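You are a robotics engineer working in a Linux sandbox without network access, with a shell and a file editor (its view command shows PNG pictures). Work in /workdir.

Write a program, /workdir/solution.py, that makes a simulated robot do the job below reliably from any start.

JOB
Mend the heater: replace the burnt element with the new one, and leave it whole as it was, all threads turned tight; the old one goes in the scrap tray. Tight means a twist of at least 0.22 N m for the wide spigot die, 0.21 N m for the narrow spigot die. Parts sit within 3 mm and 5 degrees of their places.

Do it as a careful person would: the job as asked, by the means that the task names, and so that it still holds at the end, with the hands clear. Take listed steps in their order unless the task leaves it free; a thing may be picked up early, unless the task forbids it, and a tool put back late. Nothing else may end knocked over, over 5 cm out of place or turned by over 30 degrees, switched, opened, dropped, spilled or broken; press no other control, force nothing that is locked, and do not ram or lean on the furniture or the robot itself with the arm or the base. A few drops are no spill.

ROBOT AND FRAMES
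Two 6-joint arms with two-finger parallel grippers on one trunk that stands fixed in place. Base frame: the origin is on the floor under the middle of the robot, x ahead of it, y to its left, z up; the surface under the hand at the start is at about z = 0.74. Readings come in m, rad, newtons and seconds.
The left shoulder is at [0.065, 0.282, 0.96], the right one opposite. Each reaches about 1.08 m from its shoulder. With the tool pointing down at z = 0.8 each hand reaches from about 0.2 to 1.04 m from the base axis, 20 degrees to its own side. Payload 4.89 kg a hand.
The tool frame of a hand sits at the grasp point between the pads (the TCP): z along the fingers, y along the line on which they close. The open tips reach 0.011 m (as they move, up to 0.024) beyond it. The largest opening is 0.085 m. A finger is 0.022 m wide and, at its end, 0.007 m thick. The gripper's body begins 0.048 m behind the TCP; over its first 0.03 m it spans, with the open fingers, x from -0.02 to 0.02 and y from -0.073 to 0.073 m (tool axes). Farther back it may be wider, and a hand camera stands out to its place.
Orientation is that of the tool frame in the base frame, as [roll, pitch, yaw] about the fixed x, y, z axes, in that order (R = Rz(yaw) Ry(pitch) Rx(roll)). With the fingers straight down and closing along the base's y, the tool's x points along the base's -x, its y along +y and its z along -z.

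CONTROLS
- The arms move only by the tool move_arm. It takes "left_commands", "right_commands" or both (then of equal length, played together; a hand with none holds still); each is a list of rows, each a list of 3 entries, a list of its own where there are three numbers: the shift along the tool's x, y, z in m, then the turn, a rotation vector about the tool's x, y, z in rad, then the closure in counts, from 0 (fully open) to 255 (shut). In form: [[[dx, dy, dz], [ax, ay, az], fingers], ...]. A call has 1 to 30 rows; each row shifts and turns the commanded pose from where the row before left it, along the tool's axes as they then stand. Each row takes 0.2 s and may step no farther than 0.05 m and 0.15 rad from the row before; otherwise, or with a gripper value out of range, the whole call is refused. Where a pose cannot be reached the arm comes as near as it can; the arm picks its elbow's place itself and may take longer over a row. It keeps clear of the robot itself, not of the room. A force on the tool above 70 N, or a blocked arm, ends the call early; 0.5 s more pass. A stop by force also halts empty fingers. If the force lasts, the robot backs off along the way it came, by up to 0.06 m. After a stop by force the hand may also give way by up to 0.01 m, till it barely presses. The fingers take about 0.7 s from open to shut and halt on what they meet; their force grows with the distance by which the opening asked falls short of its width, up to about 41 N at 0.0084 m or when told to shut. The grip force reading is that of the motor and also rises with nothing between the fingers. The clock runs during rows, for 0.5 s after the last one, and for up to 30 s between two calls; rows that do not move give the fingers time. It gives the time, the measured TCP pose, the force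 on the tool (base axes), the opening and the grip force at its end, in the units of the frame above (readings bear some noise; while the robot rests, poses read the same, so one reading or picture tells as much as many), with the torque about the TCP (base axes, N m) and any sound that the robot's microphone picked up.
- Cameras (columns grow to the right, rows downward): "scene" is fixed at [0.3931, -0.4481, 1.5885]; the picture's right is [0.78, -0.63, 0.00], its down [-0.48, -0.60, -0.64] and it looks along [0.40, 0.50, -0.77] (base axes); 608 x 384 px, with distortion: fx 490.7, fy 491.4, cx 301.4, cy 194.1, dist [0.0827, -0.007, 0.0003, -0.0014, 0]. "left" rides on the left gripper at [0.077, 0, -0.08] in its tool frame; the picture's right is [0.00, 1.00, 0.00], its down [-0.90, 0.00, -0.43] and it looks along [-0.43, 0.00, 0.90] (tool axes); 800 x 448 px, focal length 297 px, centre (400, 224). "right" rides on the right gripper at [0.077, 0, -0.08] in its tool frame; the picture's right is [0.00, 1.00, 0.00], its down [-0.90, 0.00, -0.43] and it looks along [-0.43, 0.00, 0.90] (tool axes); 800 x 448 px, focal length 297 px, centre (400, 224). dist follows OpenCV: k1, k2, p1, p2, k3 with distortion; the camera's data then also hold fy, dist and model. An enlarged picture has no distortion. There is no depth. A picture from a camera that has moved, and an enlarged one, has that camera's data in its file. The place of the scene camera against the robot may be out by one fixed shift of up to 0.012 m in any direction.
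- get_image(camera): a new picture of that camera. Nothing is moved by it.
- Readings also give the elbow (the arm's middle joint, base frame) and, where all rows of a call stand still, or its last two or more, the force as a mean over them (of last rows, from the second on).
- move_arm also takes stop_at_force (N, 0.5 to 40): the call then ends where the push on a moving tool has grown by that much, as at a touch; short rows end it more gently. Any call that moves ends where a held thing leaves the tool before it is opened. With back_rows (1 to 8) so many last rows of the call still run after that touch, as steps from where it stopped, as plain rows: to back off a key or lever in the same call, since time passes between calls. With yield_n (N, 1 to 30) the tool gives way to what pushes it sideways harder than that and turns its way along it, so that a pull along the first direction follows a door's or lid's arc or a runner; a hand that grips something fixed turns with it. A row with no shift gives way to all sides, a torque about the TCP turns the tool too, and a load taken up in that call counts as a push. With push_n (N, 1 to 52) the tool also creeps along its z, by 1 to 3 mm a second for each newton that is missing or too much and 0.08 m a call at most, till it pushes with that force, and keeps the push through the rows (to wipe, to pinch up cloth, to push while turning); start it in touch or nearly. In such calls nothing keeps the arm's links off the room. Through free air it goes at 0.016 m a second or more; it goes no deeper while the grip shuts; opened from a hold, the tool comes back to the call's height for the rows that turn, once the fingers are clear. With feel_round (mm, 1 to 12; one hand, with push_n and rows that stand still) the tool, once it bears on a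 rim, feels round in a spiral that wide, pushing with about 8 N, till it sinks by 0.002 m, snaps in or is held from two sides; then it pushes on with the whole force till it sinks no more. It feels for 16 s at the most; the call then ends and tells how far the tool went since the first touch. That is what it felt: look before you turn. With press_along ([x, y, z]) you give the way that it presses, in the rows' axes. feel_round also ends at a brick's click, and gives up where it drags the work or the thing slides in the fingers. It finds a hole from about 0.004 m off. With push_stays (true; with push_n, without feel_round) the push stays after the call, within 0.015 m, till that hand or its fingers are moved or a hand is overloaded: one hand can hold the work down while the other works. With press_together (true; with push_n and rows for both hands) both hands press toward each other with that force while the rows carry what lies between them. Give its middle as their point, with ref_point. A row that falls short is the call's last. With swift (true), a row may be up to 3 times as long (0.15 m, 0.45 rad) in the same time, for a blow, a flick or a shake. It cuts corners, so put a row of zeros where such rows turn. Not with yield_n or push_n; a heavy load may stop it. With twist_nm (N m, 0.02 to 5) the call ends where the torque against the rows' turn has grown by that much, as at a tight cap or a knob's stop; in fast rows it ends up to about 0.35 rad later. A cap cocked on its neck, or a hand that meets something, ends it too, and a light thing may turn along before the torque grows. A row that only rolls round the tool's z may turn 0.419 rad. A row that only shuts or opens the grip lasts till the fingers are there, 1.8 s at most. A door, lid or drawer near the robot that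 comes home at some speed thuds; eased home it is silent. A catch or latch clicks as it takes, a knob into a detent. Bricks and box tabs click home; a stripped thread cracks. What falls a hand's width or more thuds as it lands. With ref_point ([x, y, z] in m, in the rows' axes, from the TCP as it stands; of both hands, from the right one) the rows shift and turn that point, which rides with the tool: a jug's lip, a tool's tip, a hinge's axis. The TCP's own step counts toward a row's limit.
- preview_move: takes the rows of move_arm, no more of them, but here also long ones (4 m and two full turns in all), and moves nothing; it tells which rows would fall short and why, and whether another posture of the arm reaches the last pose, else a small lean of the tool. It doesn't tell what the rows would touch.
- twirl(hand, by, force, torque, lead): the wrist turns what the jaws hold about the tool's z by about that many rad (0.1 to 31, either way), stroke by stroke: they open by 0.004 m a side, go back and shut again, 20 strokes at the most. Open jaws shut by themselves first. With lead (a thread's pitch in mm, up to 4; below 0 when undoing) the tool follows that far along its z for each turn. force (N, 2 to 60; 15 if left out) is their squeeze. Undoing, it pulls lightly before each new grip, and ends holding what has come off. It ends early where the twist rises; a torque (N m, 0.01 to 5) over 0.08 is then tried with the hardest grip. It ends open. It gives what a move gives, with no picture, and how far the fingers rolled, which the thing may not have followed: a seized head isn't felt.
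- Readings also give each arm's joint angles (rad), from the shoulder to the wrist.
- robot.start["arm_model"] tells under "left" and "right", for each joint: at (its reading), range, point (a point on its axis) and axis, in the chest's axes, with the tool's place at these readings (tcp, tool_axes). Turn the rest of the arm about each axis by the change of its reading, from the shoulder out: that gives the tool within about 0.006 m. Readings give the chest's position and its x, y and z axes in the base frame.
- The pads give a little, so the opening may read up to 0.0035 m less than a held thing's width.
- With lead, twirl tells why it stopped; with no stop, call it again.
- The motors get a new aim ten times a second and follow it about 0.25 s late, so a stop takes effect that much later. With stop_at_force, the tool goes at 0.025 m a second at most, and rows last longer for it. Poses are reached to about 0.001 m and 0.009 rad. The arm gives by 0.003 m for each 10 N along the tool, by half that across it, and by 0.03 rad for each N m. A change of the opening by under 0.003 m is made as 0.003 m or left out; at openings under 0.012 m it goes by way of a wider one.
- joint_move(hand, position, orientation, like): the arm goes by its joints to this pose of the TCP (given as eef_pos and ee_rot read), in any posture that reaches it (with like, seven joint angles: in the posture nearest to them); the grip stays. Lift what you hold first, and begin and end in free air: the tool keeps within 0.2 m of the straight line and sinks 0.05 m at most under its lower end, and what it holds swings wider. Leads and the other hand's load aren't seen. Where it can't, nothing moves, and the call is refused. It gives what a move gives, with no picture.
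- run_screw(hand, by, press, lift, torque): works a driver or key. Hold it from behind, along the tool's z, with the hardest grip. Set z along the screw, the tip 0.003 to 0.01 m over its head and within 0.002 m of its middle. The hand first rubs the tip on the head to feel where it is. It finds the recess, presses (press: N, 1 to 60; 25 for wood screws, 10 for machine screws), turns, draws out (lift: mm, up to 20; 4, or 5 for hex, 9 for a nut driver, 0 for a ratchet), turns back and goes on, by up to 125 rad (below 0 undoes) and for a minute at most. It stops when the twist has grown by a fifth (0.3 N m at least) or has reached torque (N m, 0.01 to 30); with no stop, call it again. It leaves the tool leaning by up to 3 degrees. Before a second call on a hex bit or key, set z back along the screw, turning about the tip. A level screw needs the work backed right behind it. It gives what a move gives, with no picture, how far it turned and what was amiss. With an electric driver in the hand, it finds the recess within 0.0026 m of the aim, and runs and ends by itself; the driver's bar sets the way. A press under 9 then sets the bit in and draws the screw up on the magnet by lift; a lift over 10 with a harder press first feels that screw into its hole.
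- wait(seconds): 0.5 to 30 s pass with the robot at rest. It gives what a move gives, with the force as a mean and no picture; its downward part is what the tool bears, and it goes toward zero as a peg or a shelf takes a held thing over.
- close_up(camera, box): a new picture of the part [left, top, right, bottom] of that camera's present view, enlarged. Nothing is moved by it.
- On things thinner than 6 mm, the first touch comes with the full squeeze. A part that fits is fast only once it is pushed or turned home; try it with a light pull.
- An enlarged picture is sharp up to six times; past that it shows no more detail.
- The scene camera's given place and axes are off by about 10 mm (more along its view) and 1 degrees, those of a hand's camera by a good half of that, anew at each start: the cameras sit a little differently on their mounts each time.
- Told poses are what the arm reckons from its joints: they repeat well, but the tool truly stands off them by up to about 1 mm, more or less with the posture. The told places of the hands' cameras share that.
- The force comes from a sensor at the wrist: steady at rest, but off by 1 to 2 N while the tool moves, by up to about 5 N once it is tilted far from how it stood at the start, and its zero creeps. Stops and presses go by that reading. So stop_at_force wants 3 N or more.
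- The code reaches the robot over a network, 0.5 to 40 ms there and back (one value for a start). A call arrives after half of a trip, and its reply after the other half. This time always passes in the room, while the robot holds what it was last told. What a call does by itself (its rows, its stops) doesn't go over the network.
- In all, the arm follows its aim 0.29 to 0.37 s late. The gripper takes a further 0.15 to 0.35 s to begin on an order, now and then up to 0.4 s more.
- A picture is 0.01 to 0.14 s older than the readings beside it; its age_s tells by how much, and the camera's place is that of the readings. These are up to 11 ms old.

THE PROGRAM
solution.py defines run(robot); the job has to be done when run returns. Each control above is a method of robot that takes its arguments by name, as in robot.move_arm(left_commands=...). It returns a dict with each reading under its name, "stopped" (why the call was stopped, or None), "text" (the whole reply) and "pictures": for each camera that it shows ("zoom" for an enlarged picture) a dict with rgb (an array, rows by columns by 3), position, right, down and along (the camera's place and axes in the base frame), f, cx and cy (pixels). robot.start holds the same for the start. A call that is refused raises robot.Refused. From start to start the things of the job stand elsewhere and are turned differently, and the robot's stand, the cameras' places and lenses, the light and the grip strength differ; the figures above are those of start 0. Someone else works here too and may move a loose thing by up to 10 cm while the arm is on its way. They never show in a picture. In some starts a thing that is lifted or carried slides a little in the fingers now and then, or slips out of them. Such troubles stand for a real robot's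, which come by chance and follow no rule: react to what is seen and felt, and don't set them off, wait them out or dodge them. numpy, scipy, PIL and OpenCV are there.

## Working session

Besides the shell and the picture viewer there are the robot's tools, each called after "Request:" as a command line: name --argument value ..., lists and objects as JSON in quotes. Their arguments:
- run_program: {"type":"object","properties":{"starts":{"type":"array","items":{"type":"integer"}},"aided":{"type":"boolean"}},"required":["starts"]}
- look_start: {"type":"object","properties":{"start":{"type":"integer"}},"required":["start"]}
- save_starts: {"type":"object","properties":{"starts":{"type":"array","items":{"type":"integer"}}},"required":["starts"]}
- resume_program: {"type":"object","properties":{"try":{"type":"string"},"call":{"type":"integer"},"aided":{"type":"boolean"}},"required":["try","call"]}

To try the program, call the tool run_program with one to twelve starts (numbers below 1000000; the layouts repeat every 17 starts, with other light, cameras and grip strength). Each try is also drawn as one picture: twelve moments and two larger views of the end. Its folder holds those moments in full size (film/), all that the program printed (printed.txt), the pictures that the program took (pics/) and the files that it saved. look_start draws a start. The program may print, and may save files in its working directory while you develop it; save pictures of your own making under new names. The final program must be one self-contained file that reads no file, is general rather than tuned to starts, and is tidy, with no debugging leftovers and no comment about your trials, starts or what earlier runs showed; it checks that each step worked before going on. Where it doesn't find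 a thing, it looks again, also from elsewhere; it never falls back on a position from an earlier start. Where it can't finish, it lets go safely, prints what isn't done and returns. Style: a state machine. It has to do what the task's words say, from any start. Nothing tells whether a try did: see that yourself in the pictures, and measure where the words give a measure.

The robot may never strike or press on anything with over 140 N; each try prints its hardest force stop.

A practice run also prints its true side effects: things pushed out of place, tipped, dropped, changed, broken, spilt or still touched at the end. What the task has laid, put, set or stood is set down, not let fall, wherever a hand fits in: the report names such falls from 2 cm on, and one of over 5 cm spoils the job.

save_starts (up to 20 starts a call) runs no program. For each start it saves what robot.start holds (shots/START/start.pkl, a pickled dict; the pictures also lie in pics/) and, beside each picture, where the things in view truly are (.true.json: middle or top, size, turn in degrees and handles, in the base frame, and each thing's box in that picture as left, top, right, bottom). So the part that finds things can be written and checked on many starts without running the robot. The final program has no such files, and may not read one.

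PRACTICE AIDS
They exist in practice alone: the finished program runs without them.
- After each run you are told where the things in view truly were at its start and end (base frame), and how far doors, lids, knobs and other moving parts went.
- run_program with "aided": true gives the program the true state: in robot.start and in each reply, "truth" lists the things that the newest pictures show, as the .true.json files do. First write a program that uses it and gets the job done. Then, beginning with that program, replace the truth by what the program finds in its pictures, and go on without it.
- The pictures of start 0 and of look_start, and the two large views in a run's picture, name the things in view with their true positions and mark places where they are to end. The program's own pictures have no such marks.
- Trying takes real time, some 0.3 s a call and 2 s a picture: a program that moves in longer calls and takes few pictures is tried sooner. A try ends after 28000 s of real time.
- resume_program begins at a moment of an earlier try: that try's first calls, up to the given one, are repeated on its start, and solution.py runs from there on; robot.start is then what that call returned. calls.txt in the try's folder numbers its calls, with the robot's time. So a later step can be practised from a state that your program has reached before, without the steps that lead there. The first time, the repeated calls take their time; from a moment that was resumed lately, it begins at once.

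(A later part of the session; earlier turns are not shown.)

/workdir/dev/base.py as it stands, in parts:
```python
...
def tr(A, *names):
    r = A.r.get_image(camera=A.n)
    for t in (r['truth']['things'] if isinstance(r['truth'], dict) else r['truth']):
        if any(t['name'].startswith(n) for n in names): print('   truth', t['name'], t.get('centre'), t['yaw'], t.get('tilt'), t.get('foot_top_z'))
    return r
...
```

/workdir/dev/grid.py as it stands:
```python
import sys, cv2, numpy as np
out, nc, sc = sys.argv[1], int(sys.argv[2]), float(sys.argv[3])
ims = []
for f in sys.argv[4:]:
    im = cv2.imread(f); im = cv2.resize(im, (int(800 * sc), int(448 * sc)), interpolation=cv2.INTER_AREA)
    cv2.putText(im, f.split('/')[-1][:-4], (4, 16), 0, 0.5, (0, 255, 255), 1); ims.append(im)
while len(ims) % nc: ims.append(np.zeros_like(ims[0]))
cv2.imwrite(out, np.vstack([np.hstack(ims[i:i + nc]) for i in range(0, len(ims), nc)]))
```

View /workdir/start0/pics/000_scene.png

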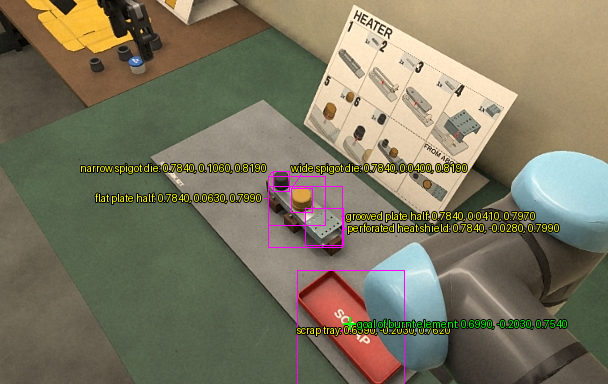

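```bash
cd /workdir && ls shots/1 shots/1/pics runs/00{2,3,6,7}_start1 && python3 -c "
import pickle,json
s=pickle.load(open('shots/1/start.pkl','rb'))
for k,v in s.items():
    if k=='pictures':
        for c,p in v.items(): print(c,{a:b for a,b in p.items() if a!='rgb'})
    else: print(k,repr(v)[:2500])
"; cat shots/1/pics/000_scene.true.json | head -c 3000
```

```text
runs/002_start1:
calls.txt
film
film.png
h0.pkl
h0.png
h1.pkl
h1.png
h2.pkl
h2.png
h3.pkl
h3.png
h4.pkl
h4.png
h5.pkl
h5.png
hz0.pkl
hz0.png
hz1.pkl
hz1.png
hz2.pkl
hz2.png
hz3.pkl
hz3.png
hz4.pkl
hz4.png
hz5.pkl
hz5.png
leaf0.pkl
leaf0.png
leaf1.pkl
leaf1.png
leaf_scene.pkl
leaf_scene.png
leafz0.pkl
leafz0.png
leafz1.pkl
leafz1.png
leafz2.pkl
leafz2.png
leafz3.pkl
leafz3.png
pics
printed.txt
solution.py

runs/003_start1:
calls.txt
film
film.png
leaf0.pkl
leaf0.png
leafz0.pkl
leafz0.png
leafz1.pkl
leafz1.png
leafz2.pkl
leafz2.png
leafz3.pkl
leafz3.png
pics
printed.txt
s0.pkl
s0.png
s1.pkl
s1.png
s2.pkl
s2.png
s3.pkl
s3.png
s4.pkl
s4.png
s5.pkl
s5.png
solution.py

runs/006_start1:
burnt_above.pkl
burnt_above.png
burnt_held.pkl
burnt_held.png
burnt_open.pkl
burnt_open.png
calls.txt
film
film.png
flat_above.pkl
flat_above.png
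flat_held.pkl
flat_held.png
flat_open.pkl
flat_open.png
flat_parked.pkl
flat_parked.png
perf_above.pkl
perf_above.png
perf_held.pkl
perf_held.png
perf_open.pkl
perf_open.png
perf_parked.pkl
perf_parked.png
pics
printed.txt
solution.py
wide_held.pkl
wide_held.png

runs/007_start1:
calls.txt
el_in.pkl
el_in.png
el_over.pkl
el_over.png
element_held.pkl
element_held.png
film
film.png
flat_held.pkl
flat_held.png
g0.pkl
g0.png
g1.pkl
g1.png
g2.pkl
g2.png
perf_held.pkl
perf_held.png
pics
printed.txt
solution.py

shots/1:
pics
start.pkl

shots/1/pics:
000_left.json
000_left.png
000_left.true.json
000_right.json
000_right.png
000_right.true.json
000_scene.json
000_scene.png
000_scene.true.json
stopped None
text 'time_s: 0.0\nleft_eef_pos: [0.6167, 0.2582, 1.0341]\nleft_ee_rot: [3.14, -0.002, -3.14]\nleft_contact_force: [-0.1, 0.1, -0.1]\nleft_ft_torque: [-0.01, -0.02, 0.01]\nleft_finger_gap: 0.0851\nleft_grasp_force: 0.1\nleft_joint angles: [0.051, 0.202, 0.0, 1.627, 1.827, 1.573, 0.052]\nleft_elbow: [0.1451, 0.4091, 1.3759]\nright_eef_pos: [0.6192, -0.2286, 1.0188]\nright_ee_rot: [-3.141, 0.0, -3.141]\nright_contact_force: [-0.1, 0.0, 0.1]\nright_ft_torque: [0.0, -0.01, 0.0]\nright_finger_gap: 0.0851\nright_grasp_force: 0.1\nright_joint angles: [0.101, 0.237, 0.0, 1.623, 1.862, 1.571, 0.101]\nright_elbow: [0.159, -0.4031, 1.3729]\nchest position: [-0.0002, -0.0001, 0.96]\nchest axes: [[1.0, 0.0, 0.0], [0.0, 1.0, 0.0], [0.0, 0.0, 1.0]]'
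time_s 0.0
left_eef_pos [0.6167, 0.2582, 1.0341]
left_ee_rot [3.14, -0.002, -3.14]
left_contact_force [-0.1, 0.1, -0.1]
left_ft_torque [-0.01, -0.02, 0.01]
left_finger_gap 0.0851
left_grasp_force 0.1
left_joint angles [0.051, 0.202, 0.0, 1.627, 1.827, 1.573, 0.052]
left_elbow [0.1451, 0.4091, 1.3759]
right_eef_pos [0.6192, -0.2286, 1.0188]
right_ee_rot [-3.141, 0.0, -3.141]
right_contact_force [-0.1, 0.0, 0.1]
right_ft_torque [0.0, -0.01, 0.0]
right_finger_gap 0.0851
right_grasp_force 0.1
right_joint angles [0.101, 0.237, 0.0, 1.623, 1.862, 1.571, 0.101]
right_elbow [0.159, -0.4031, 1.3729]
chest position [-0.0002, -0.0001, 0.96]
chest axes [[1.0, 0.0, 0.0], [0.0, 1.0, 0.0], [0.0, 0.0, 1.0]]
scene {'position': array([ 0.4647, -0.0583,  1.7585]), 'right': array([ 0.0027, -1.    ,  0.    ]), 'down': array([-0.9856, -0.0026, -0.1689]), 'along': array([ 1.689e-01,  5.000e-04, -9.856e-01]), 'f': 450.5, 'cx': 301.4, 'cy': 194.1, 'fy': 451.1, 'dist': array([ 0.0827, -0.007 ,  0.0003, -0.0014,  0.    ]), 'model': 'radial', 'age_s': 0.122}
right {'position': array([ 0.543 , -0.2294,  1.0995]), 'right': array([0.0012, 1.    , 0.0015]), 'down': array([ 0.903 , -0.0016,  0.4298]), 'along': array([ 4.298e-01,  8.000e-04, -9.030e-01]), 'f': 297.2, 'cx': 400.0, 'cy': 224.0, 'age_s': 0.123}
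left {'position': array([0.541 , 0.2573, 1.1135]), 'right': array([-0.001 ,  1.    ,  0.0029]), 'down': array([ 9.036e-01, -3.000e-04,  4.284e-01]), 'along': array([ 0.4284,  0.003 , -0.9036]), 'f': 297.2, 'cx': 400.0, 'cy': 224.0, 'age_s': 0.109}
arm_model {'left': {'at': [0.05009, 0.20263, 0.00017, 1.62577, 1.82701, 1.57254, 0.05201], 'range': [[-2.96706, 2.96706], [-1.65806, 1.95477], [0.0, 0.0], [0.03491, 2.86234], [-1.15192, 4.76475], [-2.96706, 2.96706], [-3.05433, 3.05433]], 'point': [[0.06, 0.42, 0.0], [0.0531, 0.2822, 0.0], [0.0531, 0.2822, 0.0], [0.1451, 0.4087, 0.4163], [0.5237, 0.3897, 0.3164], [0.5173, 0.2629, 0.3164], [0.617, 0.258, 0.2162]], 'axis': [[0.0, 0.0, -1.0], [0.0501, 0.9987, 0.0], [0.0, 0.0, 0.0], [0.0501, 0.9987, 0.0], [-0.0501, -0.9987, 0.0], [0.9987, -0.0501, -0.0015], [0.0014, -0.0017, 1.0]], 'slides': [False, False, False, False, False, False, False], 'tcp': [0.6168, 0.2583, 0.0742], 'tool_axes': [[-1.0, -0.0018, 0.0014], [-0.0018, 1.0, 0.0018], [-0.0014, 0.0017, -1.0]]}, 'right': {'at': [0.1014, 0.23754, 0.0, 1.62403, 1.86209, 1.57062, 0.1014], 'range': [[-2.96706, 2.96706], [-1.65806, 1.95477], [0.0, 0.0], [0.03491, 2.86234], [-1.15192, 4.76475], [-2.96706, 2.96706], [-3.05433, 3.05433]], 'point': [[0.06, -0.42, 0.0], [0.046, -0.2827, 0.0], [0.046, -0.2827, 0.0], [0.1588, -0.4029, 0.4131], [0.5324, -0.3649, 0.3007], [0.5195, -0.2385, 0.3007], [0.6191, -0.2284, 0.2008]], 'axis': [[0.0, 0.0, 1.0], [-0.1012, 0.9949, 0.0], [0.0, 0.0, 0.0], [-0.1012, 0.9949, 0.0], [0.1012, -0.9949, 0.0], [-0.9949, -0.1012, -0.0005], [0.0005, 0.0002, -1.0]], 'slides': [False, False, False, False, False, False, False], 'tcp': [0.6192, -0.2284, 0.0587], 'tool_axes': [[-1.0, 0.0001, -0.0005], [0.0001, 1.0, 0.0002], [0.0005, 0.0002, -1.0]]}}
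{"time_s": 0.0, "things": [{"name": "element", "centre": [0.747, -0.241, 0.76], "size": [0.167, 0.04, 0.024], "yaw": 87.0, "tilt": 0, "foot_top_z": [0.748, 0.772], "box": [346, 124, 408, 147]}, {"name": "flat plate half", "centre": [0.684, 0.063, 0.799], "size": [0.15, 0.052, 0.01], "yaw": -90.0, "tilt": 0, "foot_top_z": [0.794, 0.804], "box": [211, 147, 282, 172]}, {"name": "perforated heat shield", "centre": [0.684, -0.028, 0.799], "size": [0.052, 0.056, 0.023], "yaw": -90.0, "tilt": 0, "foot_top_z": [0.787, 0.81], "box": [277, 145, 302, 173]}, {"name": "wide spigot die", "centre": [0.684, 0.04, 0.819], "size": [0.042, 0.042, 0.03], "yaw": -90.0, "tilt": 0, "foot_top_z": [0.804, 0.834], "box": [247, 146, 268, 168]}, {"name": "narrow spigot die", "centre": [0.684, 0.106, 0.819], "size": [0.032, 0.032, 0.03], "yaw": -90.0, "tilt": 0, "foot_top_z": [0.804, 0.834], "box": [217, 147, 234, 165]}, {"name": "burnt element", "centre": [0.684, 0.047, 0.796], "size": [0.167, 0.04, 0.024], "yaw": -90.0, "tilt": 0, "foot_top_z": [0.784, 0.808]}, {"name": "scrap", "top": [0.599, -0.203, 0.754], "size": [0.204, 0.084], "yaw": -90.0}, {"name": "scrap tray", "centre": [0.599, -0.203, 0.762], "size": [0.21, 0.09, 0.025], "yaw": -90.0, "tilt": 0, "foot_top_z": [0.75, 0.775], "box": [321, 180, 421, 224]}, {"name": "grooved plate half", "centre": [0.684, 0.041, 0.797], "size": [0.194, 0.052, 0.034], "yaw": -90.0, "tilt": 0, "foot_top_z": [0.78, 0.814], "box": [215, 149, 304, 173]}, {"name": "rework kit board", "centre": [0.694, 0.042, 0.765], "size": [0.74, 0.33, 0.049], "yaw": -90.0, "tilt": 0, "foot_top_z": [0.74, 0.789], "box": [83, 85, 428, 237]}, {"name": "rework kit leaflet", "centre": [0.977, 0.079, 0.873], "size": [0.42, 0.193, 0.265], "yaw": -90.0, "tilt": 0, "foot_top_z": [0.74,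 1.005], "box": [128, -4, 344, 81]}]}
```

```bash
cd /workdir && python3 dev/grid.py /tmp/a.png 3 0.66 runs/002_start1/h0.png runs/002_start1/hz0.png runs/003_start1/s0.png runs/003_start1/s3.png runs/006_start1/{wide_held,perf_above,perf_held,flat_above,flat_held,burnt_above,burnt_held,flat_parked}.png && python3 dev/grid.py /tmp/b.png 4 0.5 $(for i in 0 2 3 4 6 8 10 12 13 14 15 16; do echo shots/$i/pics/000_right.png; done)
```

```text
(no output)
```

View /tmp/a.png

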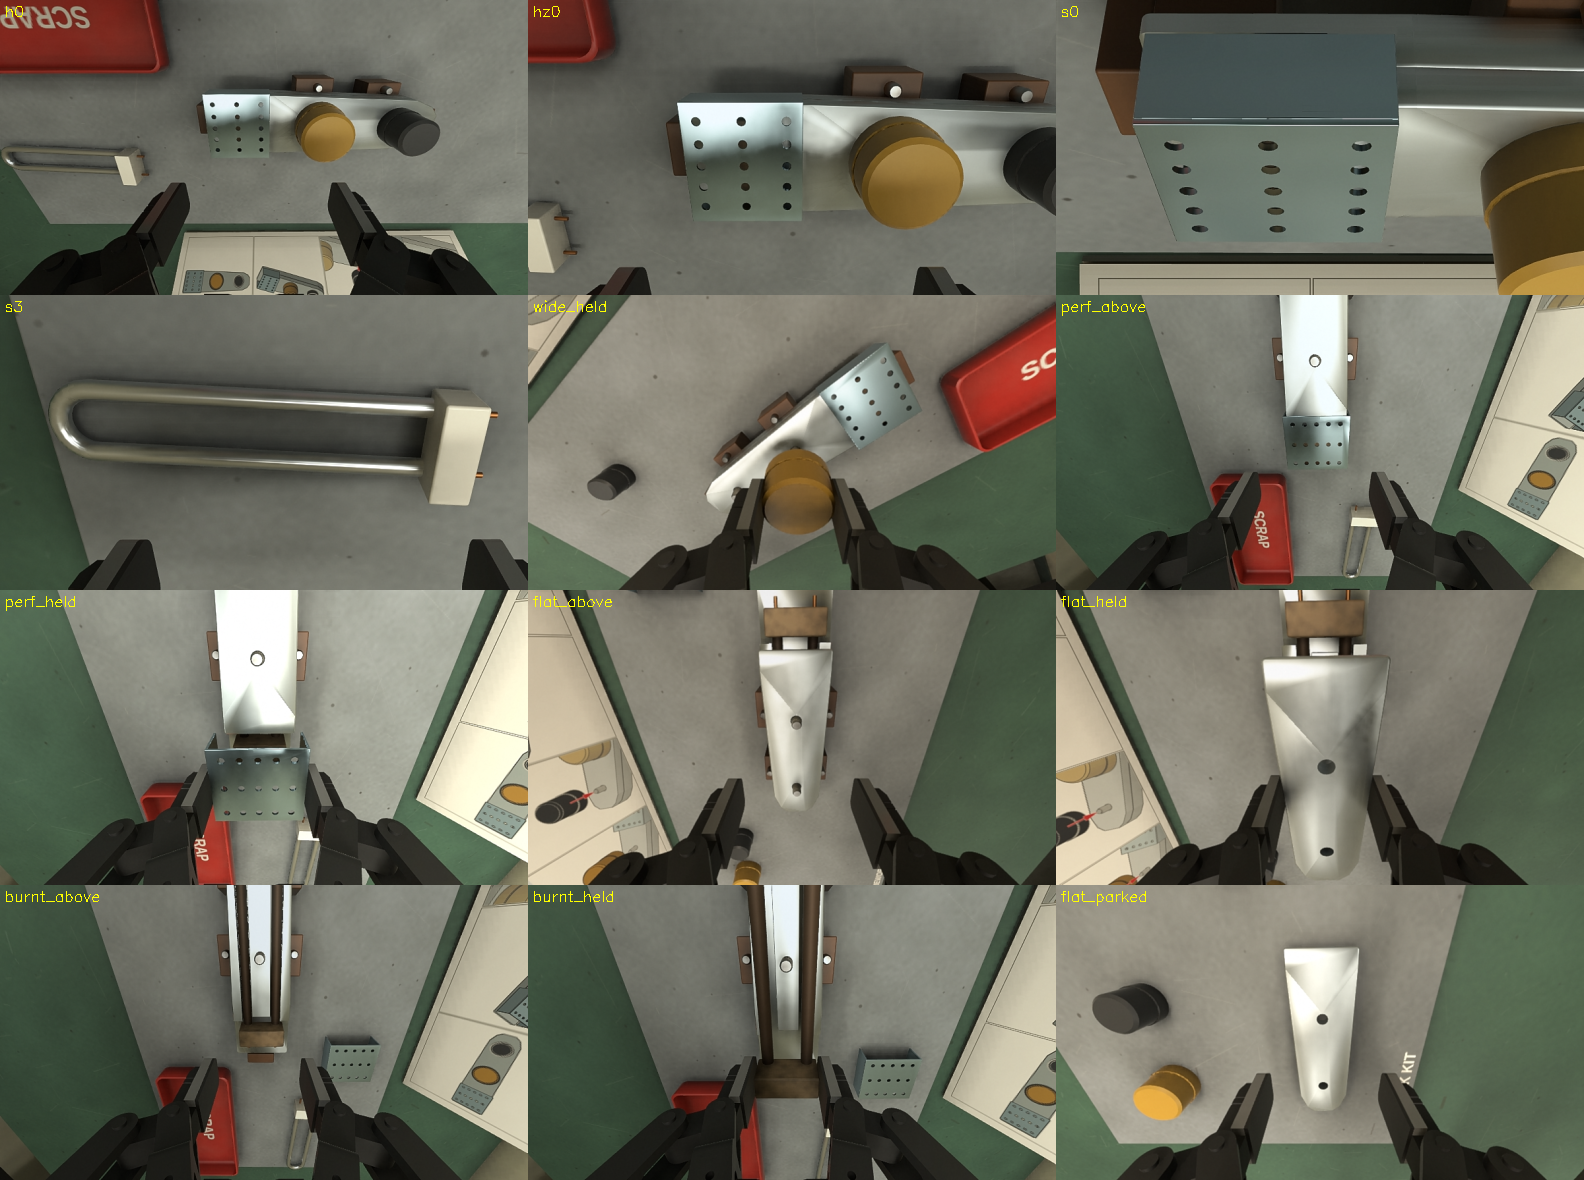

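View /tmp/b.png

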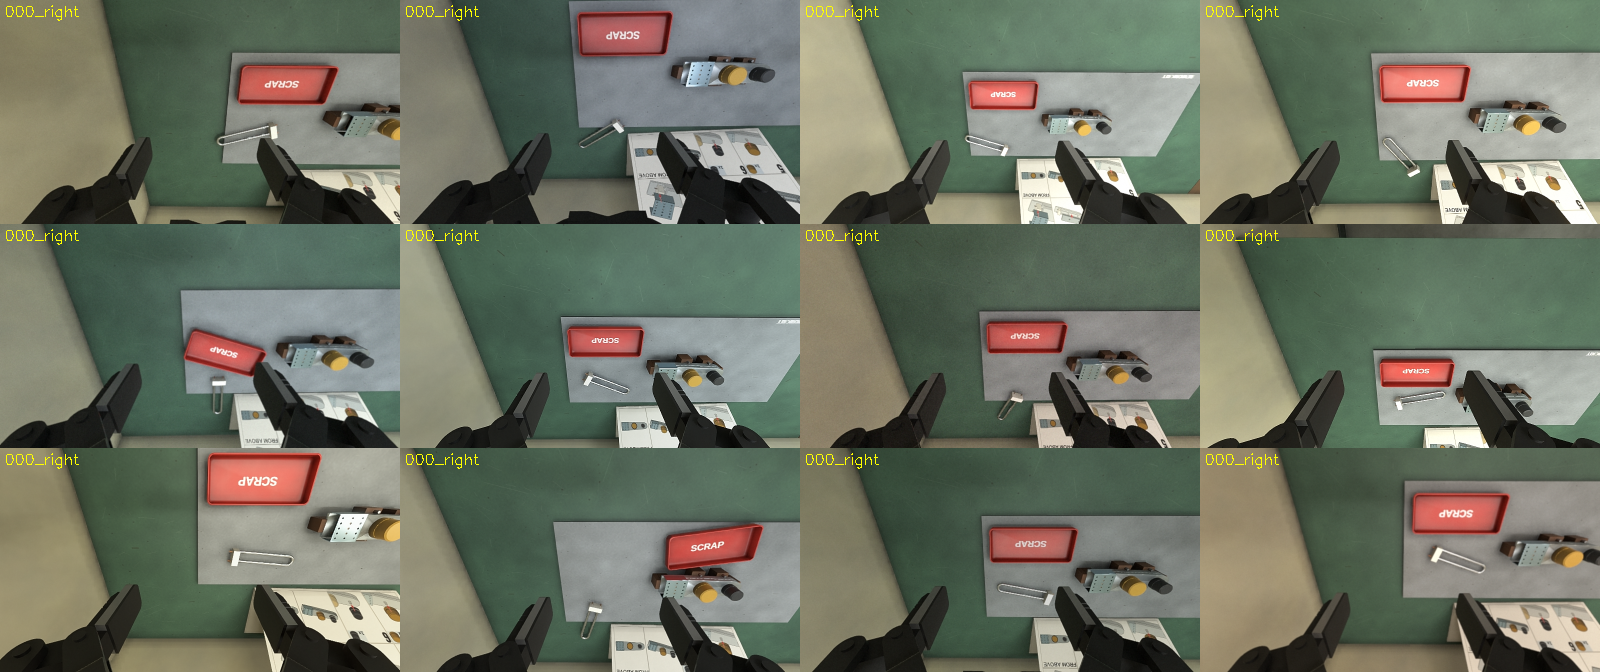

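```bash
cd /workdir && cut -c1-170 runs/008_start1/printed.txt | tail -60; head -20 runs/008_start1/calls.txt | cut -c1-150; python3 - <<'E'
import json,glob,math
for s in range(17):
    T={}
    for f in glob.glob(f'shots/{s}/pics/*.true.json'):
        for t in json.load(open(f))['things']: T[t['name']]=t
    w=T['wide spigot die']['centre']; l=T['rework kit leaflet']; e=T['element']; b=T['rework kit board']; tr=T['scrap tray']
    a=math.radians(e['yaw']); bl=(e['centre'][0]+.075*math.cos(a)-w[0], e['centre'][1]+.075*math.sin(a)-w[1])
    print(s,w,T['grooved plate half']['yaw'],'leaf',[round(l['centre'][i]-w[i],3) for i in (0,1)],l['size'],l['yaw'],'block %.3f %.3f'%bl,e['yaw'],e['tilt'],e['foot_top_z'],'tray',[round(tr['centre'][i]-w[i],3) for i in (0,1)],tr['yaw'],'board',[round(b['centre'][i]-w[i],3) for i in (0,1)])
E
```

```text
pull  t 355.6 cmd [ 0.6854 -0.0285  0.8198] pos [0.6853, -0.0282, 0.8201] [3.142, -0.002, 1.569] F [-0.2, 0.2, -0.5] T [-0.03, -0.03, 0.01] gap 0.0561 gf 33.6 stop None
pull  t 356.9 cmd [ 0.6854 -0.0285  0.8213] pos [0.6853, -0.0283, 0.8211] [3.142, -0.002, 1.569] F [-0.3, 0.2, -0.8] T [-0.02, -0.03, 0.0] gap 0.0561 gf 34.0 stop None
   truth flat plate half [0.684, 0.063, 0.799] -89.0 0 [0.794, 0.804]
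   truth perforated heat shield [0.685, -0.028, 0.804] -90.0 0 [0.793, 0.816]
   truth grooved plate half [0.684, 0.041, 0.797] -89.0 0 [0.78, 0.814]
pull  t 358.2 cmd [ 0.6854 -0.0285  0.8228] pos [0.6853, -0.0284, 0.8227] [3.142, -0.002, 1.569] F [-0.4, 0.1, -0.3] T [-0.01, -0.06, 0.0] gap 0.0561 gf 33.8 stop None
pull  t 359.5 cmd [ 0.6854 -0.0285  0.8243] pos [0.6853, -0.0281, 0.8245] [3.142, -0.002, 1.569] F [-0.5, 0.2, -0.3] T [-0.03, -0.06, 0.0] gap 0.0561 gf 33.6 stop None
pull  t 360.8 cmd [ 0.6854 -0.0285  0.8258] pos [0.6853, -0.0282, 0.8258] [3.142, -0.002, 1.569] F [-0.6, 0.4, -0.4] T [-0.06, -0.09, -0.01] gap 0.0561 gf 33.4 stop None
   truth flat plate half [0.684, 0.063, 0.799] -89.0 0 [0.794, 0.804]
   truth perforated heat shield [0.685, -0.028, 0.809] -90.0 0 [0.797, 0.82]
   truth grooved plate half [0.684, 0.041, 0.797] -89.0 0 [0.78, 0.814]
push  t 362.3 cmd [ 0.6854 -0.0285  0.8238] pos [0.6852, -0.0284, 0.8238] [3.142, 0.0, 1.569] F [-0.3, 0.2, 0.1] T [-0.02, -0.03, 0.0] gap 0.0561 gf 33.1 stop None
push  t 363.8 cmd [ 0.6854 -0.0285  0.8218] pos [0.6853, -0.0284, 0.8216] [3.142, -0.002, 1.569] F [-0.3, 0.3, 0.0] T [-0.04, -0.04, 0.01] gap 0.0561 gf 33.7 stop None
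push  t 365.3 cmd [ 0.6854 -0.0285  0.8198] pos [0.6854, -0.0283, 0.8199] [3.142, 0.0, 1.569] F [-0.4, 0.6, 0.4] T [-0.09, -0.04, 0.01] gap 0.0561 gf 33.4 stop None
push  t 366.8 cmd [ 0.6854 -0.0285  0.8178] pos [0.6853, -0.0282, 0.8177] [3.142, 0.0, 1.569] F [-0.8, 0.2, 0.7] T [-0.05, -0.1, 0.01] gap 0.0561 gf 33.8 stop None
push  t 368.3 cmd [ 0.6854 -0.0285  0.8158] pos [0.6853, -0.0282, 0.8169] [-3.14, -0.002, 1.569] F [-0.4, 0.7, 3.1] T [-0.08, -0.04, 0.02] gap 0.0561 gf 33.5 stop None
push  t 369.8 cmd [ 0.6854 -0.0285  0.8138] pos [0.6854, -0.0282, 0.8168] [3.142, -0.002, 1.569] F [-1.1, 0.1, 7.3] T [-0.07, -0.02, 0.01] gap 0.0561 gf 33.9 stop None
push  t 371.3 cmd [ 0.6854 -0.0285  0.8118] pos [0.6855, -0.0282, 0.8167] [3.142, -0.002, 1.571] F [-2.4, -0.8, 11.5] T [-0.04, 0.01, 0.04] gap 0.0561 gf 33.9 stop None
push  t 372.8 cmd [ 0.6854 -0.0285  0.8098] pos [0.6855, -0.0281, 0.8167] [-3.141, -0.004, 1.571] F [-3.4, -1.3, 15.6] T [-0.06, 0.07, 0.06] gap 0.0561 gf 33.8 stop None
push  t 374.3 cmd [ 0.6854 -0.0285  0.8078] pos [0.6856, -0.0281, 0.8166] [-3.141, -0.004, 1.572] F [-4.3, -1.8, 19.6] T [-0.07, 0.11, 0.1] gap 0.0561 gf 33.7 stop None
push  t 375.8 cmd [ 0.6854 -0.0285  0.8058] pos [0.6856, -0.0281, 0.8166] [-3.141, -0.004, 1.572] F [-5.2, -2.2, 21.7] T [-0.06, 0.08, 0.11] gap 0.0561 gf 33.7 stop None
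push heard: snap t 377.3 cmd [ 0.6854 -0.0285  0.8038] pos [0.6853, -0.0284, 0.8155] [-3.141, -0.003, 1.574] F [-5.9, -2.9, 25.9] T [-0.06, 0.2, 0.12] gap 0.0561 gf 34.3 
push  t 378.8 cmd [ 0.6854 -0.0285  0.8018] pos [0.6854, -0.0284, 0.8154] [3.14, -0.003, 1.574] F [-7.2, -3.5, 29.5] T [-0.07, 0.15, 0.12] gap 0.0561 gf 33.4 stop None
push  t 380.3 cmd [ 0.6854 -0.0285  0.7998] pos [0.6856, -0.0283, 0.8141] [3.14, -0.002, 1.574] F [-7.4, -3.4, 30.3] T [-0.09, 0.14, 0.13] gap 0.0561 gf 34.1 stop None
push  t 381.8 cmd [ 0.6854 -0.0285  0.7978] pos [0.6856, -0.0281, 0.8124] [3.14, -0.003, 1.576] F [-7.4, -3.4, 30.4] T [-0.06, 0.15, 0.16] gap 0.0561 gf 33.9 stop None
push  t 383.3 cmd [ 0.6854 -0.0285  0.7958] pos [0.6854, -0.0278, 0.8106] [3.14, -0.003, 1.576] F [-7.4, -3.4, 30.3] T [-0.07, 0.18, 0.17] gap 0.0561 gf 34.5 stop None
push  t 384.8 cmd [ 0.6854 -0.0285  0.7938] pos [0.6855, -0.0276, 0.8087] [3.14, -0.005, 1.576] F [-6.9, -1.1, 30.3] T [-0.06, 0.25, 0.17] gap 0.0561 gf 33.7 stop None
push  t 386.2 cmd [ 0.6854 -0.0285  0.7918] pos [0.6857, -0.0276, 0.805] [3.14, -0.005, 1.574] F [-6.8, -0.7, 28.6] T [-0.07, 0.16, 0.13] gap 0.0561 gf 33.4 stop None
push  t 387.7 cmd [ 0.6854 -0.0285  0.7898] pos [0.6856, -0.0275, 0.8041] [3.137, -0.005, 1.575] F [-4.3, -0.8, 30.3] T [-0.05, 0.16, 0.15] gap 0.0561 gf 33.2 stop None
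push  t 389.2 cmd [ 0.6854 -0.0285  0.7878] pos [0.6857, -0.0276, 0.8015] [3.138, -0.005, 1.576] F [-7.0, -0.9, 29.6] T [-0.05, 0.12, 0.16] gap 0.0561 gf 32.7 stop None
push  t 390.7 cmd [ 0.6854 -0.0285  0.7858] pos [0.6859, -0.0274, 0.8] [3.137, -0.005, 1.575] F [-4.4, -0.8, 29.8] T [-0.05, 0.11, 0.14] gap 0.0561 gf 32.4 stop None
push  t 392.2 cmd [ 0.6854 -0.0285  0.7838] pos [0.6858, -0.0271, 0.7979] [3.137, -0.005, 1.575] F [-4.9, -0.9, 29.5] T [-0.02, 0.09, 0.14] gap 0.0561 gf 32.3 stop None
push  t 393.7 cmd [ 0.6854 -0.0285  0.7818] pos [0.6859, -0.027, 0.7957] [3.137, -0.005, 1.575] F [-5.3, -1.2, 29.4] T [-0.01, 0.07, 0.14] gap 0.0561 gf 32.7 stop None
push  t 395.2 cmd [ 0.6854 -0.0285  0.7798] pos [0.6859, -0.0271, 0.7935] [3.137, -0.005, 1.575] F [-5.6, -1.0, 29.5] T [-0.05, 0.08, 0.14] gap 0.0557 gf 31.8 stop None
push  t 396.7 cmd [ 0.6854 -0.0285  0.7778] pos [0.6857, -0.0269, 0.7914] [3.137, -0.005, 1.575] F [-5.6, -1.2, 29.3] T [-0.03, 0.09, 0.13] gap 0.0557 gf 32.0 stop None
push  t 398.2 cmd [ 0.6854 -0.0285  0.7758] pos [0.6858, -0.0268, 0.7894] [3.137, -0.005, 1.575] F [-5.1, 1.3, 28.8] T [-0.06, 0.09, 0.12] gap 0.0557 gf 31.7 stop None
push  t 399.7 cmd [ 0.6854 -0.0285  0.7738] pos [0.6857, -0.0269, 0.788] [3.137, -0.005, 1.575] F [-4.7, 1.3, 28.9] T [-0.04, 0.1, 0.12] gap 0.0557 gf 31.4 stop None
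push  t 401.2 cmd [ 0.6854 -0.0285  0.7718] pos [0.6859, -0.0269, 0.7856] [3.137, -0.005, 1.575] F [-4.9, -0.8, 28.6] T [-0.07, 0.08, 0.13] gap 0.0557 gf 31.5 stop None
push  t 402.7 cmd [ 0.6854 -0.0285  0.7698] pos [0.6859, -0.0272, 0.7837] [3.134, -0.005, 1.575] F [-5.2, 1.0, 30.1] T [-0.05, 0.16, 0.19] gap 0.0561 gf 31.9 stop None
push  t 404.2 cmd [ 0.6854 -0.0285  0.7678] pos [0.6859, -0.0272, 0.7834] [3.134, -0.005, 1.575] F [-6.7, -1.7, 33.5] T [-0.12, 0.14, 0.22] gap 0.0561 gf 32.4 stop None
push  t 405.7 cmd [ 0.6854 -0.0285  0.7658] pos [0.686, -0.0269, 0.7831] [3.133, -0.005, 1.575] F [-8.7, 0.0, 36.7] T [-0.07, -0.05, 0.15] gap 0.0563 gf 33.5 stop None
   truth perforated heat shield [0.686, -0.028, 0.798] -90.0 0 [0.787, 0.81]
   truth grooved plate half [0.685, 0.041, 0.797] -89.0 0 [0.78, 0.814]
relaxed t 412.3 cmd [ 0.6854 -0.0277  0.7832] pos [0.6854, -0.0277, 0.7832] [3.14, -0.004, 1.569] F [2.0, 6.6, -2.7] T [-0.22, 0.01, -0.01] gap 0.0563 gf 32.9 stop None
pull  t 413.6 cmd [ 0.6854 -0.0277  0.7847] pos [0.6853, -0.0277, 0.7835] [-3.141, -0.002, 1.567] F [0.4, 4.0, -2.7] T [-0.17, -0.09, -0.06] gap 0.0563 gf 33.2 stop None
pull  t 414.9 cmd [ 0.6854 -0.0277  0.7862] pos [0.6848, -0.0277, 0.7838] [3.142, 0.002, 1.567] F [1.0, 5.6, -4.9] T [-0.21, -0.03, -0.1] gap 0.0563 gf 33.0 stop None
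pull  t 416.2 cmd [ 0.6854 -0.0277  0.7877] pos [0.6846, -0.0277, 0.785] [-3.14, 0.007, 1.567] F [-0.4, 6.2, -7.0] T [-0.31, 0.0, -0.11] gap 0.0563 gf 33.2 stop None
   truth flat plate half [0.684, 0.063, 0.8] -89.0 1 [0.794, 0.806]
   truth perforated heat shield [0.685, -0.028, 0.8] -90.0 1 [0.789, 0.812]
   truth grooved plate half [0.684, 0.041, 0.798] -90.0 1 [0.78, 0.816]
pull  t 417.5 cmd [ 0.6854 -0.0277  0.7892] pos [0.6846, -0.0275, 0.7858] [-3.14, 0.007, 1.567] F [0.0, 6.5, -7.4] T [-0.34, -0.02, -0.1] gap 0.0563 gf 33.0 stop None
pull  t 418.8 cmd [ 0.6854 -0.0277  0.7907] pos [0.6848, -0.0276, 0.7872] [-3.14, 0.007, 1.567] F [-0.3, 6.7, -7.5] T [-0.38, -0.06, -0.11] gap 0.0563 gf 33.3 stop None
pull  t 420.1 cmd [ 0.6854 -0.0277  0.7922] pos [0.6845, -0.0277, 0.7893] [-3.14, 0.009, 1.565] F [-0.1, 6.8, -7.2] T [-0.38, -0.03, -0.13] gap 0.0563 gf 33.2 stop None
   truth flat plate half [0.684, 0.063, 0.804] -89.0 1 [0.798, 0.81]
   truth perforated heat shield [0.685, -0.028, 0.805] -90.0 1 [0.793, 0.817]
   truth grooved plate half [0.684, 0.041, 0.802] -90.0 1 [0.784, 0.821]
pull  t 421.4 cmd [ 0.6854 -0.0277  0.7937] pos [0.6853, -0.0288, 0.7924] [-3.141, 0.011, 1.569] F [-0.4, 0.5, -5.7] T [-0.45, -0.05, 0.0] gap 0.0563 gf 32.9 stop None
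pull  t 422.7 cmd [ 0.6854 -0.0277  0.7952] pos [0.6852, -0.0285, 0.7948] [-3.141, 0.011, 1.569] F [-0.2, 0.3, -5.8] T [-0.42, -0.02, -0.01] gap 0.0563 gf 33.5 stop None
pull  t 424.0 cmd [ 0.6854 -0.0277  0.7967] pos [0.6852, -0.0285, 0.7977] [-3.142, 0.006, 1.569] F [0.0, 0.2, -5.9] T [-0.41, 0.02, -0.02] gap 0.0563 gf 33.0 stop None
real 198.57768034934998
1 1.5 s move_arm
2 3.4 s move_arm
3 5.1 s move_arm
4 6.4 s move_arm
5 7.9 s move_arm
6 10.6 s move_arm
7 13.3 s move_arm
8 13.3 s get_image
9 14.8 s move_arm
10 17.7 s move_arm
11 19.0 s move_arm
12 21.9 s move_arm
13 21.9 s get_image
14 23.4 s move_arm
15 26.4 s move_arm
16 27.7 s move_arm
17 30.6 s move_arm
18 30.6 s get_image
19 31.9 s move_arm
20 34.8 s move_armTraceback (most recent call last):
  File "<stdin>", line 6, in <module>
KeyError: 'rework kit leaflet'
```

```bash
cd /workdir && cut -c1-200 runs/009_start1/printed.txt | tail -75; cut -c1-220 runs/006_start1/printed.txt | head -50
```

```text
   truth perforated heat shield [0.685, -0.028, 0.8] -90.0 0 [0.788, 0.811]
   truth grooved plate half [0.684, 0.041, 0.797] -89.0 0 [0.78, 0.814]
L over 382.4 [0.6832, 0.0615, 0.8806] F [0.9, -0.3, -0.5] T [-0.06, 0.07, -0.07] 
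L at 385.3 [0.6843, 0.0315, 0.8334] F [1.2, -0.9, -0.8] T [-0.01, 0.09, -0.11] 
[0.6845     0.03086988 0.83013282]
L push 386.6 [0.6843, 0.0312, 0.8303] F [1.1, 0.0, -0.1] T [-0.04, 0.08, -0.08] 
L push 387.9 [0.6844, 0.0313, 0.8288] F [0.7, -0.6, 3.2] T [-0.01, 0.15, -0.1] 
L push 389.2 [0.6844, 0.0313, 0.8287] F [-0.3, -0.3, 7.9] T [-0.1, 0.18, -0.09] 
L push 390.5 [0.6844, 0.0314, 0.8287] F [-1.9, 0.0, 14.6] T [-0.1, 0.21, -0.08] 
L push 391.8 [0.6844, 0.0315, 0.8286] F [-3.4, 0.0, 20.9] T [-0.13, 0.26, -0.07] 
L push 393.1 [0.6844, 0.0315, 0.8286] F [-4.9, 0.2, 27.6] T [-0.15, 0.29, -0.12] 
L push 394.4 [0.6844, 0.0316, 0.8285] F [-6.2, -2.0, 33.9] T [-0.25, 0.34, -0.07] 
pull [-6.1, -2.1, 33.8] 396.2 [0.6391, -0.1875, 0.8735] F [-0.6, 0.4, 0.7] T [-0.05, -0.09, 0.0] 
pull [-6.1, -2.3, 34.0] 397.1 [0.6395, -0.1876, 0.875] F [-0.2, 0.5, 0.5] T [-0.07, -0.03, -0.02] 
pull [-6.1, -2.4, 33.7] 398.0 [0.6393, -0.1875, 0.8762] F [-0.3, 0.7, 0.3] T [-0.09, -0.04, -0.01] 
pull [-5.9, -2.3, 33.5] 398.9 [0.6398, -0.1876, 0.8778] F [-0.2, 0.5, 0.0] T [-0.06, -0.02, -0.01] 
   truth perforated heat shield [0.685, -0.027, 0.8] -90.0 0 [0.788, 0.811]
   truth grooved plate half [0.685, 0.041, 0.797] -89.0 0 [0.78, 0.814]
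   truth perforated heat shield [0.683, -0.027, 0.8] -90.0 0 [0.788, 0.811]
   truth grooved plate half [0.684, 0.042, 0.797] -90.0 0 [0.78, 0.814]
   truth wide spigot die [0.685, 0.039, 0.832] -62.0 1 [0.817, 0.847]
   truth grooved plate half [0.684, 0.042, 0.797] -90.0 0 [0.78, 0.814]
seat 451.6 [0.6843, 0.0399, 0.8505] F [0.1, 0.1, -1.1] T [-0.02, 0.02, 0.0] 
seat 452.5 [0.6843, 0.0399, 0.8492] F [0.1, 0.5, -1.0] T [-0.09, 0.03, 0.0] 
seat 453.4 [0.6841, 0.0403, 0.8486] F [-0.8, 1.1, 1.9] T [-0.05, 0.08, 0.0] 
seat 454.3 [0.6837, 0.0405, 0.8482] F [-1.6, 1.4, 4.2] T [-0.02, 0.1, 0.0] 
   truth wide spigot die [0.685, 0.04, 0.828] -62.0 1 [0.813, 0.843]
turned 458.4 [0.6834, 0.0399, 0.8434] F [-2.6, 0.3, -2.4] T [0.14, 0.3, 0.05] 
closed 465.0 [0.6841, 0.0401, 0.8445] F [-0.4, 0.4, -0.5] T [-0.06, -0.02, 0.02] 
   truth wide spigot die [0.684, 0.04, 0.823] 0.0 0 [0.808, 0.838]
turned 468.3 [0.6843, 0.0408, 0.8436] F [-0.4, 2.7, 2.8] T [0.08, 0.1, 0.05] 
closed 475.3 [0.684, 0.0398, 0.8433] F [-0.2, 1.1, -0.3] T [-0.16, -0.02, -0.01] 
   truth wide spigot die [0.685, 0.04, 0.822] 62.0 0 [0.807, 0.837]
turned 479.4 [0.6839, 0.0404, 0.8425] F [0.1, 0.4, 0.3] T [0.01, 0.11, 0.05] 
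closed 486.0 [0.6839, 0.0402, 0.8426] F [-0.1, 0.9, 2.3] T [-0.12, 0.05, 0.0] 
turned 490.1 [0.6843, 0.0404, 0.8414] F [1.1, -0.1, 3.2] T [-0.01, 0.22, 0.03] 
closed 496.8 [0.6839, 0.0402, 0.8408] F [-0.2, 0.5, 0.1] T [-0.08, 0.01, -0.03] 
turned 501.0 [0.6842, 0.0404, 0.8398] F [0.4, 0.2, 0.1] T [0.22, 0.11, 0.05] 
closed 507.6 [0.6842, 0.0399, 0.8396] F [0.0, 0.5, 0.1] T [-0.1, 0.02, 0.0] 
turned 508.7 [0.6842, 0.0396, 0.8396] F [-1.0, 1.1, 0.4] T [-0.07, -0.2, -0.42] stopped in row 3 (left hand): the torque grew by the amount asked; the commanded pose is n
   truth wide spigot die [0.685, 0.04, 0.819] -140.0 0 [0.804, 0.834]
   truth grooved plate half [0.685, 0.041, 0.797] -89.0 0 [0.78, 0.814]
2.449
closed 513.1 [0.684, 0.0406, 0.8401] F [0.3, -2.4, 0.0] T [-0.24, -0.01, 0.01] 
tight 3.042 514.0 [0.6838, 0.0407, 0.8401] F [-1.4, 0.0, -0.2] T [-0.2, -0.06, 0.14] 
tight 3.016 514.9 [0.6838, 0.0407, 0.8401] F [-4.1, 1.2, 0.3] T [-0.23, -0.05, 0.48] 
   truth wide spigot die [0.684, 0.041, 0.819] -138.0 0 [0.804, 0.834]
   truth grooved plate half [0.684, 0.042, 0.797] -90.0 0 [0.78, 0.814]
real 275.4916920661926
 t 100.2 cmd [0.6845 0.04   0.838 ] pos [0.6838, 0.0397, 0.8377] [-3.14, 0.0, 0.341] F [-0.2, 0.7, -0.1] T [-0.1, -0.02, 0.01] gap 0.0532 gf 0.0 stop None
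closed t 102.4 cmd [0.6845 0.04   0.838 ] pos [0.6838, 0.0397, 0.8387] [-3.14, 0.0, 0.341] F [-1.4, 1.8, 3.2] T [0.27, 0.22, 0.11] gap 0.0396 gf 33.9 stop None
turned t 105.8 cmd [0.6845 0.04   0.839 ] pos [0.6837, 0.0402, 0.8397] [-3.14, 0.003, -0.644] F [-0.7, 0.1, -0.1] T [-0.03, -0.09, -0.03] gap 0.0396 gf 33.6 stop None
open t 107.1 cmd [0.6845 0.04   0.839 ] pos [0.6837, 0.0401, 0.8397] [-3.14, 0.003, -0.644] F [-0.5, 0.2, 0.2] T [-0.05, -0.06, 0.01] gap 0.0495 gf 0.1 stop None
back t 110.4 cmd [0.6845 0.04   0.839 ] pos [0.6836, 0.0401, 0.8399] [3.14, 0.0, 0.337] F [0.2, -0.2, -0.3] T [0.02, 0.03, 0.0] gap 0.0495 gf 0.0 stop None
closed t 112.4 cmd [0.6845 0.04   0.839 ] pos [0.6836, 0.0401, 0.84] [3.14, 0.0, 0.335] F [-0.1, -0.5, -0.3] T [-0.04, -0.01, 0.0] gap 0.0392 gf 33.1 stop None
turned t 115.7 cmd [0.6845 0.04   0.8401] pos [0.6838, 0.0401, 0.8412] [3.14, 0.002, -0.646] F [0.5, 0.2, -0.8] T [-0.06, 0.07, -0.04] gap 0.0392 gf 32.8 stop None
open t 116.8 cmd [0.6845 0.04   0.8401] pos [0.6838, 0.0401, 0.8412] [3.14, 0.002, -0.646] F [-0.1, 0.2, -0.8] T [-0.04, 0.0, 0.0] gap 0.0493 gf 0.0 stop None
back t 120.0 cmd [0.6845 0.04   0.8401] pos [0.6836, 0.0401, 0.8409] [3.14, -0.002, 0.339] F [-0.4, 0.0, -0.3] T [0.0, -0.05, 0.02] gap 0.0493 gf 0.0 stop None
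closed t 121.5 cmd [0.6845 0.04   0.8401] pos [0.6837, 0.0401, 0.8412] [3.14, -0.002, 0.339] F [0.3, -0.1, -0.2] T [-0.02, 0.04, -0.01] gap 0.0396 gf 33.8 stop None
turned t 124.8 cmd [0.6845 0.04   0.8412] pos [0.6838, 0.04, 0.8422] [3.14, 0.004, -0.648] F [-0.1, -0.1, 0.4] T [-0.02, -0.01, -0.03] gap 0.0396 gf 34.1 stop None
open t 126.1 cmd [0.6845 0.04   0.8412] pos [0.6837, 0.04, 0.8423] [-3.138, -0.003, -0.646] F [-0.2, -0.1, -0.1] T [0.01, -0.03, 0.0] gap 0.0495 gf 0.1 stop None
back t 129.6 cmd [0.6845 0.04   0.8412] pos [0.6837, 0.0399, 0.8422] [-3.14, 0.002, 0.341] F [-0.7, 0.3, 0.3] T [-0.04, -0.09, 0.01] gap 0.0495 gf 0.1 stop None
closed t 131.6 cmd [0.6845 0.04   0.8412] pos [0.6837, 0.0399, 0.8423] [-3.14, 0.002, 0.341] F [-0.5, 0.2, 0.0] T [-0.02, -0.07, -0.01] gap 0.0392 gf 33.8 stop None
turned t 134.9 cmd [0.6845 0.04   0.8422] pos [0.6839, 0.0401, 0.8433] [-3.14, 0.003, -0.649] F [-0.3, 0.8, -0.7] T [-0.12, -0.05, -0.02] gap 0.0392 gf 33.4 stop None
open t 136.2 cmd [0.6845 0.04   0.8422] pos [0.6839, 0.0401, 0.8433] [-3.14, 0.003, -0.647] F [-0.3, 0.6, -0.9] T [-0.1, -0.04, 0.0] gap 0.0493 gf 0.0 stop None
back t 139.5 cmd [0.6845 0.04   0.8422] pos [0.6838, 0.04, 0.8435] [3.14, 0.0, 0.337] F [0.0, -0.4, -0.7] T [0.06, 0.03, 0.0] gap 0.0493 gf 0.1 stop None
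closed t 141.5 cmd [0.6845 0.04   0.8422] pos [0.6838, 0.04, 0.8437] [3.14, 0.0, 0.335] F [0.0, -0.3, -0.6] T [0.04, 0.02, 0.0] gap 0.0396 gf 33.7 stop None
turned t 144.8 cmd [0.6845 0.04   0.8432] pos [0.6835, 0.0402, 0.8445] [-3.14, 0.004, -0.641] F [0.3, 0.9, 0.0] T [-0.15, 0.11, 0.0] gap 0.0396 gf 33.5 stop None
open t 145.9 cmd [0.6845 0.04   0.8432] pos [0.6835, 0.0402, 0.8446] [-3.14, 0.004, -0.641] F [0.6, 0.8, -0.2] T [-0.13, 0.1, 0.0] gap 0.0495 gf 0.1 stop None
back t 149.2 cmd [0.6845 0.04   0.8432] pos [0.6835, 0.0401, 0.8448] [-3.138, -0.002, 0.342] F [-0.2, 0.0, -0.7] T [0.0, -0.01, 0.01] gap 0.0495 gf 0.1 stop None
closed t 151.2 cmd [0.6845 0.04   0.8432] pos [0.6835, 0.04, 0.8448] [-3.138, -0.002, 0.342] F [-0.3, -0.2, -0.7] T [0.0, -0.02, 0.0] gap 0.0392 gf 33.9 stop None
turned t 154.4 cmd [0.6845 0.04   0.8443] pos [0.6838, 0.0399, 0.8453] [3.14, 0.002, -0.648] F [-0.8, 0.4, -0.2] T [-0.07, -0.08, 0.02] gap 0.0392 gf 33.5 stop None
   truth wide spigot die [0.684, 0.04, 0.825] -68.0 0 [0.809, 0.84]
   truth grooved plate half [0.684, 0.041, 0.797] -89.0 0 [0.78, 0.814]
 t 158.2 cmd [0.6845 0.04   0.8743] pos [0.6838, 0.0399, 0.8763] [3.14, 0.002, -0.646] F [-0.2, 0.7, -1.9] T [-0.09, -0.04, 0.01] gap 0.0392 gf 33.7 stop None
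   truth wide spigot die [0.684, 0.04, 0.855] -68.0 0 [0.84, 0.87]
   truth grooved plate half [0.684, 0.041, 0.797] -89.0 0 [0.78, 0.814]
parked t 165.6 cmd [0.7596 0.3204 0.7858] pos [0.7596, 0.3204, 0.7858] [3.139, 0.0, -3.134] F [-0.6, 0.2, 0.9] T [-0.05, -0.05, 0.01] gap 0.0392 gf 33.5 stop stopped in row 5 (left hand): the force on the tool changed by
   truth wide spigot die [0.76, 0.32, 0.765] 149.0 0 [0.75, 0.78]
real 131.53247356414795
   truth perforated heat shield [0.686, -0.028, 0.799] -89.0 0 [0.787, 0.81]
 t 177.0 cmd [ 0.6845 -0.028   0.8158] pos [0.6855, -0.0286, 0.8163] [-3.14, -0.001, 1.573] F [-0.1, 0.2, 0.5] T [-0.03, -0.03, 0.02] gap 0.0693 gf 0.1 stop None
   truth perforated heat shield [0.686, -0.028, 0.799] -89.0 0 [0.787, 0.81]
closed t 179.0 cmd [ 0.6845 -0.028   0.8158] pos [0.6854, -0.0284, 0.8163] [-3.142, -0.001, 1.573] F [-0.2, -0.2, 0.5] T [-0.02, -0.05, 0.01] gap 0.0563 gf 33.7 stop None
lift t 180.5 cmd [ 0.6845 -0.028   0.8178] pos [0.6853, -0.028, 0.8168] [3.142, 0.002, 1.572] F [0.0, 0.5, -3.9] T [-0.15, 0.0, 0.01] gap 0.0563 gf 33.5 stop None
lift t 182.0 cmd [ 0.6845 -0.028   0.8198] pos [0.685, -0.0281, 0.8181] [3.141, 0.007, 1.572] F [-0.1, 1.5, -6.1] T [-0.3, -0.04, -0.01] gap 0.0561 gf 33.6 stop None
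lift t 183.5 cmd [ 0.6845 -0.028   0.8218] pos [0.6852, -0.0278, 0.8202] [3.141, 0.007, 1.571] F [0.0, 1.6, -6.8] T [-0.31, -0.02, -0.03] gap 0.0561 gf 33.3 stop None
lift t 186.2 cmd [ 0.6845 -0.028   0.8518] pos [0.6854, -0.0277, 0.8525] [3.141, -0.002, 1.573] F [-0.4, 0.0, -1.1] T [0.0, -0.05, 0.0] gap 0.0561 gf 33.9 stop None
   truth perforated heat shield [0.685, -0.028, 0.835] -89.0 1 [0.823, 0.846]
   truth grooved plate half [0.684, 0.041, 0.797] -89.0 0 [0.78, 0.814]
parked t 190.5 cmd [ 0.7898 -0.0806  0.7795] pos [0.7898, -0.0806, 0.7795] [3.141, -0.002, 1.573] F [-0.1, 0.0, 1.0] T [0.0, -0.03, 0.02] gap 0.0561 gf 33.4 stop stopped in row 5 (right hand): the force on the tool chang
   truth perforated heat shield [0.79, -0.081, 0.761] -89.0 0 [0.75, 0.772]
   truth flat plate half [0.684, 0.063, 0.799] -89.0 0 [0.794, 0.804]
 t 199.9 cmd [0.6845 0.06   0.8167] pos [0.6841, 0.0596, 0.8167] [3.138, 0.002, -1.574] F [0.1, 0.3, 0.2] T [-0.05, 0.02, 0.01] gap 0.062 gf 0.2 stop None
   truth flat plate half [0.684, 0.063, 0.799] -89.0 0 [0.794, 0.804]
closed t 201.9 cmd [0.6845 0.06   0.8167] pos [0.6841, 0.0596, 0.8167] [3.138, 0.002, -1.574] F [0.1, 0.3, 0.3] T [-0.06, 0.01, 0.01] gap 0.0484 gf 33.9 stop None
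lift t 203.4 cmd [0.6845 0.06   0.8187] pos [0.6843, 0.0595, 0.8182] [3.138, 0.002, -1.574] F [-0.2, 0.2, -2.2] T [-0.01, -0.03, 0.0] gap 0.0484 gf 33.5 stop None
lift t 204.9 cmd [0.6845 0.06   0.8207] pos [0.6841, 0.0598, 0.8198] [3.138, 0.002, -1.574] F [0.1, 0.3, -2.3] T [-0.05, 0.01, 0.0] gap 0.0484 gf 33.5 stop None
lift t 206.4 cmd [0.6845 0.06   0.8227] pos [0.6843, 0.0599, 0.8219] [3.138, 0.002, -1.574] F [-0.1, 0.7, -2.4] T [-0.11, -0.03, 0.0] gap 0.0484 gf 33.2 stop None
```

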